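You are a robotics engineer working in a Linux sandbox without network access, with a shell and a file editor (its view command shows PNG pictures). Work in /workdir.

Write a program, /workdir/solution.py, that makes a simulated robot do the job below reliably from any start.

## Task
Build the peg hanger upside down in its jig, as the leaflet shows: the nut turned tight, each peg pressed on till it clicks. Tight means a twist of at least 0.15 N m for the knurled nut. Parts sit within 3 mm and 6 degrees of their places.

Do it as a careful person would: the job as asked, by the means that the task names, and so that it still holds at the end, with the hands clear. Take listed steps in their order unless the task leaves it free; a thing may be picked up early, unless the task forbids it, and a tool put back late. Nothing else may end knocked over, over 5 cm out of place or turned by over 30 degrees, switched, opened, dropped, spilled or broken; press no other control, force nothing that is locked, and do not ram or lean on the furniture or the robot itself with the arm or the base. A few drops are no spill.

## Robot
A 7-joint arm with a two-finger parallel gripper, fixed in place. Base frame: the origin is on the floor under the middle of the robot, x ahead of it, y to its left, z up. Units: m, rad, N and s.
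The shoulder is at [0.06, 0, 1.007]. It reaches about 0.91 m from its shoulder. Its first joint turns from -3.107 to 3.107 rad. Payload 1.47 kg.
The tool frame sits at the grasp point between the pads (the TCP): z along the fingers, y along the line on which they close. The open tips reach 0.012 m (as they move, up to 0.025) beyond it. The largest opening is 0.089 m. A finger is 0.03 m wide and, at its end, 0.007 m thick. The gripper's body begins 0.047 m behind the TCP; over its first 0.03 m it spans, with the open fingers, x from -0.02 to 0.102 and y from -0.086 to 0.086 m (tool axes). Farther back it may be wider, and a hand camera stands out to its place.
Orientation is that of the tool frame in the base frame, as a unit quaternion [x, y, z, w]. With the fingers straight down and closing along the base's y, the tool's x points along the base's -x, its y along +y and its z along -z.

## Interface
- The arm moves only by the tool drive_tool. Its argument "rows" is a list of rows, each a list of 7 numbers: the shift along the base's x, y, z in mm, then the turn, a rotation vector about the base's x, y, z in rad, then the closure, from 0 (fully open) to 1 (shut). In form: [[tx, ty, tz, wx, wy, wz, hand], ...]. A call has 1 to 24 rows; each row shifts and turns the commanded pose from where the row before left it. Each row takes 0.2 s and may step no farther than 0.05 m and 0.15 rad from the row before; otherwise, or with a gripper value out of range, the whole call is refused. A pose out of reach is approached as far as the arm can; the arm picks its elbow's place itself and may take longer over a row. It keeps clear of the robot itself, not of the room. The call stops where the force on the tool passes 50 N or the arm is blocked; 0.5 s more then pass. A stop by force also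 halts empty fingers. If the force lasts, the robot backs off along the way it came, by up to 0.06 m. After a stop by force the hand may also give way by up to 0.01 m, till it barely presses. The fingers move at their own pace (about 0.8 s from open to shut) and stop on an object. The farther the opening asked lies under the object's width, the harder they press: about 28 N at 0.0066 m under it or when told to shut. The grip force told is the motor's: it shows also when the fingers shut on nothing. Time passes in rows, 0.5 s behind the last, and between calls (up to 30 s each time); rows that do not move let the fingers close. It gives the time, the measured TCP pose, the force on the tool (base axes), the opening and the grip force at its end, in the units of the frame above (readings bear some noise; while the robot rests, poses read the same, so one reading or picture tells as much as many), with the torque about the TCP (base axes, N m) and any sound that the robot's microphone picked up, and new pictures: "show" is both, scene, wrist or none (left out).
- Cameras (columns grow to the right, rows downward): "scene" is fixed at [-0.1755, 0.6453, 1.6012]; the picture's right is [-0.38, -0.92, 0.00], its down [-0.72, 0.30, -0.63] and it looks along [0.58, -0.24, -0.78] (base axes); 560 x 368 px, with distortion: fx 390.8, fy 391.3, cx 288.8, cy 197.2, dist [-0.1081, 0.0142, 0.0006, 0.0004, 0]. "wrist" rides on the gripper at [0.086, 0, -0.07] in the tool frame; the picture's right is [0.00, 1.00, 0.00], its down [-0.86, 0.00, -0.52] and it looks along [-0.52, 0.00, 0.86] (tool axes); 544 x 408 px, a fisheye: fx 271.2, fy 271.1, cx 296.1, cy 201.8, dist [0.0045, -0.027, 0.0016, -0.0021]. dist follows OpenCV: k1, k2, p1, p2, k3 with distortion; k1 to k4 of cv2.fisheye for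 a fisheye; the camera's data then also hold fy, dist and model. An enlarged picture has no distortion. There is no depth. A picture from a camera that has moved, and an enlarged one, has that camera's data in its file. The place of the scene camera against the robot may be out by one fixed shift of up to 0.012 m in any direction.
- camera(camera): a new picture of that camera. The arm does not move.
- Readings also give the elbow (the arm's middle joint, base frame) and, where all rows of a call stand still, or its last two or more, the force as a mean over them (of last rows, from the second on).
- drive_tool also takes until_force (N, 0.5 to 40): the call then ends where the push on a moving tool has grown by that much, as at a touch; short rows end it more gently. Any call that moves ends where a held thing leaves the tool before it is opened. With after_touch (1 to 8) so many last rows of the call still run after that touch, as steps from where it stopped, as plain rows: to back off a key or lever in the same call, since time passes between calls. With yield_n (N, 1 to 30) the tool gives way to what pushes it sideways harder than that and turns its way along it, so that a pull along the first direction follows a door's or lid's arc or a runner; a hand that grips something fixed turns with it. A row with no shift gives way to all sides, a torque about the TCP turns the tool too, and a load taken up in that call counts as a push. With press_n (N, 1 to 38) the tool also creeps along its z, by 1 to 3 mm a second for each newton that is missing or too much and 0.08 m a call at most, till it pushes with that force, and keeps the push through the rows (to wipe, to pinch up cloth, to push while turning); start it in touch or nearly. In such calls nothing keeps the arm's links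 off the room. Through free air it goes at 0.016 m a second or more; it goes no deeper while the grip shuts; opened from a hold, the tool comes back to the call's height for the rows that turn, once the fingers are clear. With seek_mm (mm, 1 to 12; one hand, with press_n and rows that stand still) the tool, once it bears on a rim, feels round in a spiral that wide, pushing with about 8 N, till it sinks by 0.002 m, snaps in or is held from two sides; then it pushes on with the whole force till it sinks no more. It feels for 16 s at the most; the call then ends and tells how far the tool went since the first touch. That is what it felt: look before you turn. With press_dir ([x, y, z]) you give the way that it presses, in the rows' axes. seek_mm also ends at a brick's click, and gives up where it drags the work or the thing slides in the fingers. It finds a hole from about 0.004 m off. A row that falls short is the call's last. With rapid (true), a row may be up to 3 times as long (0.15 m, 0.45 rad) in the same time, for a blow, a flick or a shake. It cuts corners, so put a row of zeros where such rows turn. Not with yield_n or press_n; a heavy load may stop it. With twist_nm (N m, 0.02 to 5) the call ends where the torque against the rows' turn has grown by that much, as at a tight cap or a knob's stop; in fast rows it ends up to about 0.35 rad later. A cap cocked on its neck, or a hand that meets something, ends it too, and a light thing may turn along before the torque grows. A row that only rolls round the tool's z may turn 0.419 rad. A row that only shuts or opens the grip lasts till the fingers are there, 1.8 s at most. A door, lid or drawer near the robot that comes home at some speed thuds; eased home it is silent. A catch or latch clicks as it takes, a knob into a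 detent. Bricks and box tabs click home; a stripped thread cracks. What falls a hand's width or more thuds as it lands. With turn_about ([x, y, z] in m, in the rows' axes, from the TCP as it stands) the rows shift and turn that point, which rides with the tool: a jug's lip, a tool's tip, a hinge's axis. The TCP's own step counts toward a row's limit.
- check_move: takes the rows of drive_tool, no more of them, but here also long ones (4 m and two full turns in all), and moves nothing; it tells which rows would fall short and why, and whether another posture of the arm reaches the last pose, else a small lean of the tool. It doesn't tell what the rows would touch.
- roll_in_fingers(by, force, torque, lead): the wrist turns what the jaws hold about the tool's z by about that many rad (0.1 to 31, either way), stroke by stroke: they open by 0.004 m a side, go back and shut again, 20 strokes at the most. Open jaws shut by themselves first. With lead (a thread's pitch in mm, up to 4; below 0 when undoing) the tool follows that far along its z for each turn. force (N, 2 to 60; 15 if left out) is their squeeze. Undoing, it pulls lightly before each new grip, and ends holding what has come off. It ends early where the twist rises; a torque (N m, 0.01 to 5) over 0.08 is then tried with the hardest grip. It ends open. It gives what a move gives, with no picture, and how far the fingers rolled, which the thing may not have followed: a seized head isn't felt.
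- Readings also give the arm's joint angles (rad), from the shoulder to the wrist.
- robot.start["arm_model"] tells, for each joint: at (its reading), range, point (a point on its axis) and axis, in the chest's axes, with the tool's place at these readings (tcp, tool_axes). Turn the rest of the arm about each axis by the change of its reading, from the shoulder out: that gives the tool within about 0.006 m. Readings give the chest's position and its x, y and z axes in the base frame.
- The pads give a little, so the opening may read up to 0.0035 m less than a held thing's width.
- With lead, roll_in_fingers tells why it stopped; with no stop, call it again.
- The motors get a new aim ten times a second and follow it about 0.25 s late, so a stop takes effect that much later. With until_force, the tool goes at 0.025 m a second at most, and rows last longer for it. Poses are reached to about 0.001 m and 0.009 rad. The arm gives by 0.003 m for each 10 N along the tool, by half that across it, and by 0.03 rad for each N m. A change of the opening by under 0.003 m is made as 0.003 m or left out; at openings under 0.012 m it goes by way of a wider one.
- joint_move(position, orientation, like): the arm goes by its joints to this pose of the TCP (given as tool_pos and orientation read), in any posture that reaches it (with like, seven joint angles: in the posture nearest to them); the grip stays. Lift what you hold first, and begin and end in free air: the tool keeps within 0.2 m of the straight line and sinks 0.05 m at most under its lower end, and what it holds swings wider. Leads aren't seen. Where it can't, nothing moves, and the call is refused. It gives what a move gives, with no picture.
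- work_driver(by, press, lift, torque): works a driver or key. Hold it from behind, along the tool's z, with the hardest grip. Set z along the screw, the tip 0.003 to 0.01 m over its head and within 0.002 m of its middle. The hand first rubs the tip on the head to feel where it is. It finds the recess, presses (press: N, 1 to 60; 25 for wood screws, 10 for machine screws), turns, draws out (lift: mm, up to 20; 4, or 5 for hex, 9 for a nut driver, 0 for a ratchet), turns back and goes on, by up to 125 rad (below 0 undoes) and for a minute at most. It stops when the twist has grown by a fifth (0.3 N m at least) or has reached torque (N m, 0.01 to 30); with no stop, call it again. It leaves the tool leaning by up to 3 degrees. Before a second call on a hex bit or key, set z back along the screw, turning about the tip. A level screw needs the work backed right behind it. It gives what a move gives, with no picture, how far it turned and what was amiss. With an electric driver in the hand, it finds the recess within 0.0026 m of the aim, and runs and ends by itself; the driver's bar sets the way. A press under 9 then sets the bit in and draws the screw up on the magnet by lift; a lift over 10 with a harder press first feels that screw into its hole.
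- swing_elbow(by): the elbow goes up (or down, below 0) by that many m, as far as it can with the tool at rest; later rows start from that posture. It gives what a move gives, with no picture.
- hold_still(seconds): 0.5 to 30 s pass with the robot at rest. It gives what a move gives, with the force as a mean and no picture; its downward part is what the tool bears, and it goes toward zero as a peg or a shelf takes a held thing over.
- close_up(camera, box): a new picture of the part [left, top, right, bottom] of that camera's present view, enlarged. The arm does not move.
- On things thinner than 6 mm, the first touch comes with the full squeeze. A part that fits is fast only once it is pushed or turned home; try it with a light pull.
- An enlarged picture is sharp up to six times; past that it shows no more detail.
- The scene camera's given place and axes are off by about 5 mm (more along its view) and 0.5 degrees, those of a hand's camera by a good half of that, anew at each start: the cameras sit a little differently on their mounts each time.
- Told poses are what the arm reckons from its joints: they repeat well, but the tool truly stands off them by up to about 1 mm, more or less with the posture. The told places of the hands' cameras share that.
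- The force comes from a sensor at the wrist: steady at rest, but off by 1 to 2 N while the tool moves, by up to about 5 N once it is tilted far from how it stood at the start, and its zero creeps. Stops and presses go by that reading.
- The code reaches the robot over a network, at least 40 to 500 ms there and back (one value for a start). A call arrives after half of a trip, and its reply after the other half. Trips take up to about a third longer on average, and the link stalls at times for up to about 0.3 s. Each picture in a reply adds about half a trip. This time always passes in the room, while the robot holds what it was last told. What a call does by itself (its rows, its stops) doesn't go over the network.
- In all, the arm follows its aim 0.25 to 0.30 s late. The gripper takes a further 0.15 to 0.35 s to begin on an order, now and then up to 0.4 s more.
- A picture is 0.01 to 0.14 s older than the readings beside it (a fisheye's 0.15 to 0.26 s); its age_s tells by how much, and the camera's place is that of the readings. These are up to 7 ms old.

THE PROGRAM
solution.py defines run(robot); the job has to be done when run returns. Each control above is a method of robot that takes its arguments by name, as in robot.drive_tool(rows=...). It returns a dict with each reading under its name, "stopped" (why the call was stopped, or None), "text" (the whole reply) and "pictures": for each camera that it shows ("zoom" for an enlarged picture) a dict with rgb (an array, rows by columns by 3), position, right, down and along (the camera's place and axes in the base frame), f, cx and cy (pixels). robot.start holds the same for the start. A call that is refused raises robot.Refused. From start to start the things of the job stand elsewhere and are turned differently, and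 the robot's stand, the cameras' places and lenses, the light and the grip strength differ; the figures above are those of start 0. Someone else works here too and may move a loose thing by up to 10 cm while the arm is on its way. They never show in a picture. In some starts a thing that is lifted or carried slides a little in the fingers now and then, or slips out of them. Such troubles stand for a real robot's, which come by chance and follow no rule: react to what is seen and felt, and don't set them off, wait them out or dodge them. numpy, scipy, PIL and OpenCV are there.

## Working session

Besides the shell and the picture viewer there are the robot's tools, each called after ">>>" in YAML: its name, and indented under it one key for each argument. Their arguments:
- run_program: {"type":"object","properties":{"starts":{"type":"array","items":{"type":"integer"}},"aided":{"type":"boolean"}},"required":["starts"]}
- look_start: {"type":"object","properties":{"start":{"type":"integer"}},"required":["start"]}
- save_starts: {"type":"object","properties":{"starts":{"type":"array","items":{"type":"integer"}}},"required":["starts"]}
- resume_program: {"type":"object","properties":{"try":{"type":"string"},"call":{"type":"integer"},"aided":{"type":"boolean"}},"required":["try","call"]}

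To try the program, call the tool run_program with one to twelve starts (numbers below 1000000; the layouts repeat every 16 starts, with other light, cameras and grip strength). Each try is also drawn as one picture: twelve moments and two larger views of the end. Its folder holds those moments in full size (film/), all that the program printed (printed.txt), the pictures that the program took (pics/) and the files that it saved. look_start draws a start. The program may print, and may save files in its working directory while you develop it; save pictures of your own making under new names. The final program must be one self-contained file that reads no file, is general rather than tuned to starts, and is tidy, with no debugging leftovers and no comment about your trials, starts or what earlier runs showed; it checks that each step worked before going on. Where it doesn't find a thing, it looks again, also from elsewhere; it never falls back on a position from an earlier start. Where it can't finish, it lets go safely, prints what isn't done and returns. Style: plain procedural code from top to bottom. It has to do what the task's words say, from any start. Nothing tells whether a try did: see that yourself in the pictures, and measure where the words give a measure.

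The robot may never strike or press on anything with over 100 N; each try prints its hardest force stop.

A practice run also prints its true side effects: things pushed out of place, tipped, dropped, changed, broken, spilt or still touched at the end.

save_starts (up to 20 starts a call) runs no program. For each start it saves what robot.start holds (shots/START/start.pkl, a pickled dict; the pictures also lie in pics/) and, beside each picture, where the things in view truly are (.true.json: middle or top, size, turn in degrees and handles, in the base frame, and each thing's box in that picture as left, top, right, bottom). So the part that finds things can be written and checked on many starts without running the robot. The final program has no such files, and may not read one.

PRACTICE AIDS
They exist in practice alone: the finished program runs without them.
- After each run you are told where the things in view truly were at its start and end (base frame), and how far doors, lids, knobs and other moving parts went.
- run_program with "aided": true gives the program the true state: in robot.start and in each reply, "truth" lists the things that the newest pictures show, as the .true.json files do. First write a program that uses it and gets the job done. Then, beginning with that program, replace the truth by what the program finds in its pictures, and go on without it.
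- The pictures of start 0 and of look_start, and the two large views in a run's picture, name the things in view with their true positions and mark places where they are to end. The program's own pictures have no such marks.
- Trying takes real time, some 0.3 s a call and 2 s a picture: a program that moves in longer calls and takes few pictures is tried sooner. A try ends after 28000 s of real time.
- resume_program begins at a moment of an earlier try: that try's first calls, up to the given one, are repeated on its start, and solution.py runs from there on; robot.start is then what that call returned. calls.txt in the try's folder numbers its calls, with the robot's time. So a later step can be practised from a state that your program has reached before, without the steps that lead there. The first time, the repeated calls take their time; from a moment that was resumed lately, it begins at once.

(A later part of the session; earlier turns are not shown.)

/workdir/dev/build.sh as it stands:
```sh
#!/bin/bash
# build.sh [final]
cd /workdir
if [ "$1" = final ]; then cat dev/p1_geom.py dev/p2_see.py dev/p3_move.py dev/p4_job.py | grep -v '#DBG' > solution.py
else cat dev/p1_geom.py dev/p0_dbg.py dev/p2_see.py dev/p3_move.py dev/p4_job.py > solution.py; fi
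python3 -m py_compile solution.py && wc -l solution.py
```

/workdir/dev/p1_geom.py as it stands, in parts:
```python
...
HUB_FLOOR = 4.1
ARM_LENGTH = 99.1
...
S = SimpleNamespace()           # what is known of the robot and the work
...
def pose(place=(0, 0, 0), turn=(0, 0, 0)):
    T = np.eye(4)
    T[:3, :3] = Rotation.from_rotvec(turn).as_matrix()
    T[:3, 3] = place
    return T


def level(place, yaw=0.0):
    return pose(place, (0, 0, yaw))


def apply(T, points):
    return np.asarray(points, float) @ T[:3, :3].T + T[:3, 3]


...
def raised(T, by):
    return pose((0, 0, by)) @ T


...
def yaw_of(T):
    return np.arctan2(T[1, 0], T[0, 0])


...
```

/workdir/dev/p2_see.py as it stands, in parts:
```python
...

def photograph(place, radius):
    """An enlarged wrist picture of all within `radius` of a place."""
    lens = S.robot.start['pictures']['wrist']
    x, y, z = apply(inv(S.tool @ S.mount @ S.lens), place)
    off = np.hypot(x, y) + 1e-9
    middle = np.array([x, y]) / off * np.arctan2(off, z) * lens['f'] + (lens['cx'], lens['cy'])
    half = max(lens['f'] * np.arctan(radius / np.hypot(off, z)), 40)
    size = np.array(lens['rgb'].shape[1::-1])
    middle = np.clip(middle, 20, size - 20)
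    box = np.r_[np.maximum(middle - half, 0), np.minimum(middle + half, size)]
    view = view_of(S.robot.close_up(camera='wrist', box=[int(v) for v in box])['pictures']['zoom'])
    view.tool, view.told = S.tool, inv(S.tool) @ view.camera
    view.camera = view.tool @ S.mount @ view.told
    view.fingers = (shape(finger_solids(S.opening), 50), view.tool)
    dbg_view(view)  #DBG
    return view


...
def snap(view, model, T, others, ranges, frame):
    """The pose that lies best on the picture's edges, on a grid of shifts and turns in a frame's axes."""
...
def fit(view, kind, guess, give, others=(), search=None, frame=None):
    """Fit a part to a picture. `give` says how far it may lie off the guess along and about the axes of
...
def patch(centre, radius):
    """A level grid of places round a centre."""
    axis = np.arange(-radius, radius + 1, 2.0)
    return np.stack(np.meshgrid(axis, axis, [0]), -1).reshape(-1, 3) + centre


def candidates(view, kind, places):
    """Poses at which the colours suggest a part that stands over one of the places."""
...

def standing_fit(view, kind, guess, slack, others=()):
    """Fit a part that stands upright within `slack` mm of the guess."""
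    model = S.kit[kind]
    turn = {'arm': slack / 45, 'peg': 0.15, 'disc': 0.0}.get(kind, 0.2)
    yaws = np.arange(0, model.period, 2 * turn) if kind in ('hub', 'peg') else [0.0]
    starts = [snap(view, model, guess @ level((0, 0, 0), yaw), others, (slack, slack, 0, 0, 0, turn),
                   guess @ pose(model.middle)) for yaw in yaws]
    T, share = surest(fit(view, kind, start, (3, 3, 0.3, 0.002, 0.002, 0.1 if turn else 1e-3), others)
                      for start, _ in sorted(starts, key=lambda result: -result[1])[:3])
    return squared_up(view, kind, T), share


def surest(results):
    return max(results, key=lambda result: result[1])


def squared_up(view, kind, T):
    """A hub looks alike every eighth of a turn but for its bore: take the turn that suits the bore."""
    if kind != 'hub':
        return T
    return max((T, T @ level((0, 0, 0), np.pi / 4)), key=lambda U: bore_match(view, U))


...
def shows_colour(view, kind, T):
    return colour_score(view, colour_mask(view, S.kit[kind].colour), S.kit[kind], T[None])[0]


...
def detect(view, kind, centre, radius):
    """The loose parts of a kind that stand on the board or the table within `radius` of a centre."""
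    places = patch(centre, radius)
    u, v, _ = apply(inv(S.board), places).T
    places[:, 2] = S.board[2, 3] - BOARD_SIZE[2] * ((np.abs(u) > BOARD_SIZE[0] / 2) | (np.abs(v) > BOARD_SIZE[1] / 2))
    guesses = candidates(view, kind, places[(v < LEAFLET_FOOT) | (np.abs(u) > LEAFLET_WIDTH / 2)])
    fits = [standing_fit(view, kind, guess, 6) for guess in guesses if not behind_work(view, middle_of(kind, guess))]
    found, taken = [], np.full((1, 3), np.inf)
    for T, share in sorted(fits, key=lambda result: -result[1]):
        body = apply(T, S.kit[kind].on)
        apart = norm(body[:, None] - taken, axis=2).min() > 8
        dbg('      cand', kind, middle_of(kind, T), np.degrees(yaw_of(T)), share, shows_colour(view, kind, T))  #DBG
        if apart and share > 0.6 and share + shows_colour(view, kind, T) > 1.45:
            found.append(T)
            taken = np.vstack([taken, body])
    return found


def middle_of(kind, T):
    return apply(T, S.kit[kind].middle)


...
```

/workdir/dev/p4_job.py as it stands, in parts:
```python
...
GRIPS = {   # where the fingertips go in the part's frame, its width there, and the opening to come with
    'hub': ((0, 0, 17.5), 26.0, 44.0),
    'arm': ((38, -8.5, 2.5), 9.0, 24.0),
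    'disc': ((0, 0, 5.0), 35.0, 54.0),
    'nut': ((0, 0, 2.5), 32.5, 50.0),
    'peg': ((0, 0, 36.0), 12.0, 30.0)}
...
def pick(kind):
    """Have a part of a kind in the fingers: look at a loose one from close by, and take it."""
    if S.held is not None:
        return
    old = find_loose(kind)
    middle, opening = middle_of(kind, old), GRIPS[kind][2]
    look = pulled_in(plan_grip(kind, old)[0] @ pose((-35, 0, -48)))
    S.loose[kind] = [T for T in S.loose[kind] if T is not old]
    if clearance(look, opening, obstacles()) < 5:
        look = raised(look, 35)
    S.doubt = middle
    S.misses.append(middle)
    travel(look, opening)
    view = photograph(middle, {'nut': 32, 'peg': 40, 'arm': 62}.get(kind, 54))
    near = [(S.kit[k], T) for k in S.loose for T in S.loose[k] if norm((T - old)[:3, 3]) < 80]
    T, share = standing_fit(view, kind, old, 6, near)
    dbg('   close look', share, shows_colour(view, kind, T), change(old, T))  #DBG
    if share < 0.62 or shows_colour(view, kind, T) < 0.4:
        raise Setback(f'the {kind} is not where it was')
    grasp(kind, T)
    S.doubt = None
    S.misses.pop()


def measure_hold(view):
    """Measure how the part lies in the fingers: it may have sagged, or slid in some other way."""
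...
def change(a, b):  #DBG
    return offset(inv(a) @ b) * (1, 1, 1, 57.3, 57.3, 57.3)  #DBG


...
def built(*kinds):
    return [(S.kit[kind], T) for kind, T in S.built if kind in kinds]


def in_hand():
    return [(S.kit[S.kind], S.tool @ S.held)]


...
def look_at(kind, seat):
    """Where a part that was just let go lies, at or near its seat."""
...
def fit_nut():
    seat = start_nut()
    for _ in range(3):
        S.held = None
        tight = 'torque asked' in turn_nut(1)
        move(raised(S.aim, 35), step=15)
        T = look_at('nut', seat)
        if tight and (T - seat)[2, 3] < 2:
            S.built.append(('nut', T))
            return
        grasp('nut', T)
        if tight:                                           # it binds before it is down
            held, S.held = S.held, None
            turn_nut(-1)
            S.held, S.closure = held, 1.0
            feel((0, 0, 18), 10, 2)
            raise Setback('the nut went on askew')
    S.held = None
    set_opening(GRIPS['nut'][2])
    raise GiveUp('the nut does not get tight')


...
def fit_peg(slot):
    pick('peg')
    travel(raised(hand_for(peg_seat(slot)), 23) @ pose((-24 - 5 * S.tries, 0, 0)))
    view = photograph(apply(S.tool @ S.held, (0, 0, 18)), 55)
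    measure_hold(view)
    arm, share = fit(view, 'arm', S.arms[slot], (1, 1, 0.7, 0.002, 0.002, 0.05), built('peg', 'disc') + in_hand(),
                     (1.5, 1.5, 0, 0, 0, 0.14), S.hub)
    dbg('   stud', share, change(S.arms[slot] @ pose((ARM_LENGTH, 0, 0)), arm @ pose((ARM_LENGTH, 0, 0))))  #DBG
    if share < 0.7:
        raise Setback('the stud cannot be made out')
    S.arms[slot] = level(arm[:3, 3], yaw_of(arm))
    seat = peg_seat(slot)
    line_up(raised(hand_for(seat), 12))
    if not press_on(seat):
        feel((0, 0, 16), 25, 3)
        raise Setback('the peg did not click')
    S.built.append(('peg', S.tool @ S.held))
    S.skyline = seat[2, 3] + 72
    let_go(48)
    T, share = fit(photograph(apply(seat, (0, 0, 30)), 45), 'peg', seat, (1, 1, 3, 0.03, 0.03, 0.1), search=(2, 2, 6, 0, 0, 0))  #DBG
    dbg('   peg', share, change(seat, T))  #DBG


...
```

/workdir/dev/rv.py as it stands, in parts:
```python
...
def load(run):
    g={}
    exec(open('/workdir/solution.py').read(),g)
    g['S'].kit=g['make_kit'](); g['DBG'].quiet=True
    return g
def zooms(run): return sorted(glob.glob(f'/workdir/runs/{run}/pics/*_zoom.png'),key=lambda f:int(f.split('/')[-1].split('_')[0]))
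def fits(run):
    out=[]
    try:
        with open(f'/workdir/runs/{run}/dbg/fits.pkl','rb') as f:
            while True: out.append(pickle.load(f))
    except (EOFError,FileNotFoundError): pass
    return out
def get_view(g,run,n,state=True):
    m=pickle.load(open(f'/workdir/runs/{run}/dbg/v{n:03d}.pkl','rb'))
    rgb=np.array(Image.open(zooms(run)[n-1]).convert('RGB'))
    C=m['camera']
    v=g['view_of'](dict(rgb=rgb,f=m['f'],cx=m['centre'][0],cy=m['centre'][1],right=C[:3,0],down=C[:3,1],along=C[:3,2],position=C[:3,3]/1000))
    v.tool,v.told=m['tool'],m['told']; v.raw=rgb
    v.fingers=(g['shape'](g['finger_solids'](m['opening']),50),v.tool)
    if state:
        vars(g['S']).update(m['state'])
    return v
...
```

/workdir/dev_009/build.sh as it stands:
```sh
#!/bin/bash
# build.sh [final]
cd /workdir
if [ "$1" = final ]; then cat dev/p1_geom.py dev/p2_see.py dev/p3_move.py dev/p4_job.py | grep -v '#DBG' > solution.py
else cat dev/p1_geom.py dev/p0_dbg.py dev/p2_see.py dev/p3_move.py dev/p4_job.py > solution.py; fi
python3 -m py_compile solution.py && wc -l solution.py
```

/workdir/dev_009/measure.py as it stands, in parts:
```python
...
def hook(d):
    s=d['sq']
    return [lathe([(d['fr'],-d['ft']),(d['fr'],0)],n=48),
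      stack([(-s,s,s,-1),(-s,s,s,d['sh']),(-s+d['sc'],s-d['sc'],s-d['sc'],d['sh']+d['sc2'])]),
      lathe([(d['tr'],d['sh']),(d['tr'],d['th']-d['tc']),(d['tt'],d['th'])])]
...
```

```bash
cd /workdir && cat > dev/t_s.py <<'EOF'
import sys,resource; sys.path.insert(0,'dev')
from rv import *
g=load(None); S=g['S']; g['DBG'].quiet=2
globals().update({k:v for k,v in g.items() if k not in globals()})
v=get_view(g,'008_start0',8)
c=apply(S.board,(-260,0,0))
detect(v,'arm',c,170)
pl=patch(c,170)
for T in candidates(v,'arm',pl)[:9]:
    U,s=snap(v,S.kit['arm'],T,(),(6,6,0,0,0,6/45),T@pose(S.kit['arm'].middle))
    print(middle_of('arm',T),np.degrees(yaw_of(T)).round(1),middle_of('arm',U),np.degrees(yaw_of(U)).round(1),s)
EOF
python3 dev/t_s.py
```

```text
      cand arm [318.78 721.8  774.58] -43.37 0.94 1.0
      cand arm [244.24 647.63 774.59] -43.45 0.92 0.98
      cand arm [219.32 622.87 774.58] -43.3 0.91 0.98
      cand arm [144.76 549.03 774.54] -43.3 0.89 0.76
      cand arm [169.56 573.51 774.54] -43.36 0.87 1.0
      cand arm [293.9  697.05 774.58] -43.33 0.83 0.94
      cand arm [194.35 598.05 774.56] -43.25 0.71 1.0
      cand arm [266.78 674.69 774.57] -45.28 0.59 1.0
      cand arm [257.52 667.99 774.58] 154.29 0.53 0.5
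      cand arm [127.66 552.85 774.59] -27.52 0.53 0.45
      cand arm [286.85 687.83 774.58] 120.28 0.5 0.49
      cand arm [233.65 640.89 774.58] 112.21 0.5 0.57
      cand arm [112.08 562.51 774.58] -35.64 0.46 0.5
      cand arm [309.54 714.51 774.57] 116.82 0.44 0.49
      cand arm [ 80.31 485.35 756.58] -40.59 0.28 0.52
      cand arm [ 72.6  504.33 756.58] -41.92 0.18 0.27
[168.5  575.53 774.58] -47.2 [168.99 572.48 774.58] -43.3 0.031217404
[194.5  599.53 774.58] -39.1 [194.2  596.45 774.58] -43.0 0.028244633
[218.5  623.53 774.58] -47.2 [218.45 622.32 774.58] -43.3 0.028385917
[242.5  647.53 774.58] -47.2 [243.66 646.27 774.58] -43.3 0.028539179
[268.5  673.53 774.58] -47.2 [265.49 674.25 774.58] -46.2 0.028571105
[292.5  697.53 774.58] -47.2 [293.66 696.27 774.58] -44.3 0.030028787
[318.5  721.53 774.58] -47.2 [317.87 720.95 774.58] -43.3 0.032056067
[148.5  549.53 774.58] -43.2 [144.28 548.79 774.58] -43.2 0.03127814
[108.5  567.53 774.58] -35.1 [112.42 562.67 774.58] -35.1 0.016996706
```

```bash
cd /workdir && python3 - <<'EOF'
s=open('dev/p2_see.py').read()
old=s[s.index('def standing_fit'):s.index('def surest')]
new='''def standing_fit(view, kind, guess, others=()):
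    """Fit a part that stands upright within 6 mm of the guess, from several starting poses."""
    model = S.kit[kind]
    if kind == 'arm':
        ranges, nudges = (2, 6, 0, 0, 0, 0.13), [pose((x, 0, 0)) for x in (-4, 0, 4)]
    elif kind == 'disc':
        ranges, nudges = (6, 6, 0, 0, 0, 0), [pose()]
    else:
        ranges, nudges = (6, 6, 0, 0, 0, 0.16), [level((0, 0, 0), a) for a in np.arange(0, model.period, 0.32)]
    starts = [snap(view, model, guess @ nudge, others, ranges, guess @ pose(model.middle)) for nudge in nudges]
    T, share = surest(fit(view, kind, start, (3, 3, 0.3, 0.002, 0.002, ranges[5] + 1e-3), others)
                      for start, _ in sorted(starts, key=lambda result: -result[1])[:3])
    return squared_up(view, kind, T), share


'''
s=s.replace(old,new).replace("standing_fit(view, kind, guess, 6)","standing_fit(view, kind, guess)")
s=s.replace("share > 0.6 and share + shows_colour(view, kind, T) > 1.45","share > 0.55 and share + shows_colour(view, kind, T) > 1.42")
open('dev/p2_see.py','w').write(s)
s=open('dev/p4_job.py').read()
s=s.replace("standing_fit(view, kind, old, 6, near)","standing_fit(view, kind, old, near)")
open('dev/p4_job.py','w').write(s)
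EOF
dev/build.sh
cat > dev/t_det2.py <<'EOF'
import sys,resource; sys.path.insert(0,'dev')
from rv import *
g=load(None); S=g['S']; g['DBG'].quiet=True
globals().update({k:v for k,v in g.items() if k not in globals()})
log=[]
g['dbg']=lambda *a: log.append(a)
for run in sys.argv[1:]:
  for n in (7,8):
    try: v=get_view(g,run,n)
    except Exception as e: print(run,n,e); continue
    eye=v.camera[:3,3]
    c=min(apply(S.board,[(260,0,0),(-260,0,0)]),key=lambda c:norm(c-eye))
    out={}; t=time.time()
    for k in GRIPS:
        log.clear(); f=detect(v,k,c,170); sh=sorted([round(a[4]+a[5],2) for a in log],reverse=True)
        if sh: out[k]=(len(f), float(sh[len(f)-1]) if f else None, float(sh[len(f)]) if len(sh)>len(f) else None)
    print(run,n,out,round(time.time()-t,1))
EOF
python3 dev/t_det2.py 009_start0 009_start3 009_start5 009_start6 008_start0 008_start5 008_start6
cat > dev/t_s.py <<'EOF'
import sys; sys.path.insert(0,'dev')
from rv import *
g=load(None); S=g['S']; g['DBG'].quiet=True
globals().update({k:v for k,v in g.items() if k not in globals()})
for run in ('009_start0','009_start5','009_start6'):
    F=fits(run)
    for n in range(43,len(zooms(run))+1):
        m=pickle.load(open(f'/workdir/runs/{run}/dbg/v{n:03d}.pkl','rb'))
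        if m['state']['held'] is None: continue
        v=get_view(g,run,n)
        old=[f for f in F if f['n']==n and f['kind']=='arm'][0]
        g['dbg']=lambda *a: None
        measure_hold(v)
        G=level((*old['guess'][:2,3],S.hook[2,3]+HUB_FLOOR),yaw_of(old['guess']))
        arm,share=fit(v,'arm',G,(1,1,.7,.002,.002,.05),built('peg','disc')+[(S.kit['peg'],v.tool@S.held)],(1.5,1.5,0,0,0,.14),S.hub)
        print(run[-1],n,round(share,2),round(old['share'],2),change(G@pose((ARM_LENGTH,0,0)),arm@pose((ARM_LENGTH,0,0))))
EOF
python3 dev/t_s.py
```

```text
1221 solution.py
009_start0 7 {'hub': (1, 1.87, None), 'arm': (0, None, 0.76), 'disc': (1, 1.98, None), 'nut': (1, 1.84, None), 'peg': (8, 1.58, None)} 7.4
009_start0 8 {'arm': (8, 1.62, 1.07), 'nut': (0, None, 1.12)} 4.4
009_start3 7 {'hub': (1, 1.89, 1.09), 'arm': (0, None, 0.79), 'disc': (1, 1.98, None), 'nut': (1, 1.83, None), 'peg': (8, 1.65, None)} 8.9
009_start3 8 {'arm': (8, 1.61, 1.14), 'nut': (0, None, 1.17)} 4.3
009_start5 7 {'hub': (1, 1.86, 0.96), 'disc': (1, 1.98, None), 'nut': (1, 1.8, None), 'peg': (8, 1.62, None)} 7.8
009_start5 8 {'arm': (8, 1.61, 1.44)} 3.7
009_start6 7 {'hub': (1, 1.87, 1.15), 'disc': (1, 1.98, None), 'nut': (1, 1.85, None), 'peg': (8, 1.51, None)} 8.1
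009_start6 8 {'arm': (8, 1.61, 1.12), 'nut': (0, None, 1.07)} 4.1
008_start0 7 {'hub': (1, 1.85, None), 'arm': (0, None, 0.76), 'disc': (1, 1.98, None), 'nut': (1, 1.85, None), 'peg': (8, 1.59, None)} 8.4
008_start0 8 {'arm': (8, 1.64, 1.06), 'nut': (0, None, 1.18)} 3.9
008_start5 7 {'hub': (1, 1.86, 0.86), 'disc': (1, 1.99, None), 'nut': (1, 1.82, None), 'peg': (8, 1.57, None)} 8.5
008_start5 8 {'arm': (8, 1.61, 1.34)} 3.5
008_start6 7 {'hub': (1, 1.87, None), 'disc': (1, 1.98, None), 'nut': (1, 1.8, None), 'peg': (8, 1.59, None)} 8.0
008_start6 8 {'arm': (8, 1.6, 1.13), 'nut': (0, None, 1.16)} 3.7
0 43 0.88 0.91 [-0.98  4.55  0.35  0.   -0.    2.25]
0 46 0.91 0.93 [-0.44  3.52  0.26 -0.01 -0.    1.09]
0 49 0.94 0.94 [-0.44  1.44 -0.05  0.   -0.01  0.02]
0 52 0.94 0.94 [ 1.09  1.38  0.3  -0.01 -0.02  0.32]
0 55 0.92 0.92 [ 1.36  4.08  0.25 -0.01 -0.02  1.65]
0 58 0.95 0.95 [ 1.17  2.54 -0.14  0.02  0.01  1.35]
0 61 0.95 0.95 [ 0.15  1.05  0.2   0.01 -0.01  1.03]
5 43 0.94 0.6 [-1.43 -6.02  0.45  0.01 -0.02 -2.66]
5 46 0.94 0.94 [-1.19 -6.23  0.54 -0.01 -0.03 -2.81]
5 49 0.93 0.57 [-1.66 -6.81  0.    0.   -0.02 -3.12]
5 52 0.92 0.91 [ 0.35 -3.39  0.32 -0.   -0.02 -1.71]
5 55 0.93 0.92 [ 0.87  0.9   0.48  0.   -0.02  0.86]
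5 58 0.96 0.95 [1.18 2.07 0.11 0.01 0.   1.18]
5 61 0.95 0.96 [ 0.16 -1.59  0.46 -0.   -0.02  0.05]
5 64 0.94 0.93 [-1.07 -4.29  0.55 -0.   -0.02 -1.86]
6 43 0.95 0.36 [ -2.32 -10.6    0.55   0.01  -0.03  -4.35]
6 46 0.94 0.62 [-1.66 -8.12  0.38  0.   -0.02 -3.84]
6 50 0.93 0.93 [-0.54 -6.37  0.11  0.01 -0.01 -3.32]
6 53 0.94 0.94 [ 0.02 -2.32  0.15 -0.01 -0.01 -1.32]
6 56 0.93 0.94 [ 1.27 -1.46  0.15 -0.02 -0.01 -0.95]
6 59 0.97 0.96 [ 1.63 -2.97 -0.05  0.    0.   -1.54]
6 62 0.94 0.43 [ 1.84 -6.9  -0.17 -0.01  0.01 -3.68]
6 67 0.94 0.96 [ 0.21 -5.63  0.27 -0.01 -0.   -1.71]
```

```bash
cd /workdir && sed -i 's/(1.5, 1.5, 0, 0, 0, 0.14), S.hub)/(3, 3, 0, 0, 0, 0.14), S.hub)/' dev/p4_job.py && dev/build.sh && python3 - <<'EOF'
import ast,builtins,sys
src=open('/workdir/solution.py').read()
t=ast.parse(src)
import symtable
top=symtable.symtable(src,'s','exec')
defined={s.get_name() for s in top.get_symbols() if s.is_assigned() or s.is_imported() or s.is_namespace()}
def walk(tb):
    for s in tb.get_symbols():
        if s.is_global() and s.is_referenced() and s.get_name() not in defined and not hasattr(builtins,s.get_name()): print('undefined',s.get_name(),tb.get_name())
    for c in tb.get_children(): walk(c)
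walk(top)
import re
used=set(re.findall(r'\bS\.(\w+)',src)); 
print(sorted(used))
EOF
```

```text
1221 solution.py
['aim', 'arms', 'board', 'built', 'clicked', 'closure', 'disc', 'doubt', 'dowels', 'force', 'held', 'hook', 'hub', 'kind', 'kit', 'lens', 'loose', 'misses', 'mount', 'opening', 'reply', 'robot', 'roll', 'skyline', 'tool', 'tries']
```

```bash
cd /workdir && cat > dev/t_s.py <<'EOF'
import sys; sys.path.insert(0,'dev')
from rv import *
g=load(None); S=g['S']; g['DBG'].quiet=2
globals().update({k:v for k,v in g.items() if k not in globals()})
for run in ('009_start0','009_start5','009_start6'):
    v=get_view(g,run,41); g['photograph']=lambda *a: v
    look_at('nut',raised(S.hook,35))
    v=get_view(g,run,38)
    D=look_at('disc',raised(level((*S.hub[:2,3],S.hook[2,3]),yaw_of(S.hub)),17.6))
    v=get_view(g,run,40); S.tool=v.tool
    measure_hold(v)
    disc, share = fit(v, 'disc', D, (1, 1, 0.3, 0.002, 0.002, 0.001), in_hand(), (2, 2, 0, 0, 0, 0)); print(share,change(D,disc))
    F=fits(run)
    for n in (14,20,26,35):
        v=get_view(g,run,n)
        G=[f for f in F if f['n']==n][0]['guess']
        seat=level((*G[:2,3],S.hook[2,3]+HUB_FLOOR),yaw_of(G))
        T=look_at('arm',seat)
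        print('      ',np.abs((apply(T, S.kit['arm'].on) - apply(seat, S.kit['arm'].on))[:,2]).max())
EOF
python3 dev/t_s.py
```

```text
   placed nut 0.77 [-0.51  0.14  0.19 -0.    0.01  9.47]
   placed disc 0.92 [-0.35 -0.65  0.91 -0.17  0.29  0.49]
   hold 0.77 [-0.41  0.04  0.76 -0.04  0.08  0.02] slid 0.77 [-0.63  0.05  0.99 -0.02 -0.09  0.11] opening 30.4
0.8558579743286405 [ 0.24 -0.12  0.05  0.06 -0.04  0.  ]
   placed arm 0.93 [ 0.68 -0.3   0.59 -0.18  0.16 -0.83]
       0.5884633459693305
   placed arm 0.92 [ 0.84 -0.56 -0.1   0.01 -0.2  -0.48]
       0.24572353111545908
   placed arm 0.91 [-0.39 -0.26  0.45 -0.38 -0.06 -0.99]
       0.580563414473545
   placed arm 0.93 [ 0.47  0.32  0.55 -0.06  0.   -0.36]
       0.560356927142152
   placed nut 0.76 [ 0.39 -0.32  0.71  0.09  0.09  7.76]
   placed disc 0.95 [ 0.35 -0.54  0.89 -0.31 -0.06  0.26]
   hold 0.79 [-0.07 -0.38  0.56 -0.13 -0.07  0.32] slid 0.79 [-0.11 -0.39  0.6  -0.1  -0.1   0.49] opening 30.4
0.8835014204947496 [ 0.67 -0.09  0.27  0.03  0.02 -0.  ]
   placed arm 0.93 [ 0.64  0.93  1.18 -0.05  0.15 -0.84]
       1.1763971482110946
   placed arm 0.95 [-0.01 -0.18  0.52 -0.05 -0.01 -0.74]
       0.5381481463615501
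   placed arm 0.93 [ 0.11  0.33  0.86 -0.05  0.08 -1.39]
       0.8575336312053423
   placed arm 0.92 [ 0.1  -0.05  1.38  0.18  0.17 -0.98]
       1.383919899066541
   placed nut 0.78 [-0.37  0.07  0.41  0.03  0.1   1.66]
   placed disc 0.91 [ 0.42 -0.03  0.94  0.07 -0.05 -0.42]
   hold 0.8 [-0.59 -0.09 -2.24 -0.04  0.42  0.02] slid 0.82 [-0.98 -0.09 -1.85 -0.03  0.11  0.32] opening 30.4
0.8441749981443238 [-0.13 -0.51  0.21  0.01  0.02  0.  ]
   placed arm 0.93 [ 0.34  0.1   0.56 -0.06  0.42 -0.63]
       0.5622430940003369
   placed arm 0.93 [-0.32 -0.38  0.27  0.03  0.03 -1.42]
       0.27079119878817437
   placed arm 0.91 [ 0.26 -0.12  0.52 -0.21  0.11 -1.1 ]
       0.5155034193746815
   placed arm 0.93 [-0.23  0.43  1.28  0.06  0.58 -0.15]
       1.2822121735625842
```

```bash
cd /workdir && sed -i "s/if tight and (T - seat)\[2, 3\] < 2:/if tight and (T - seat)[2, 3] < 3:/" dev/p4_job.py && dev/build.sh && mkdir -p dev_010 && cp dev/p*.py dev_010/
```

```text
1221 solution.py
```

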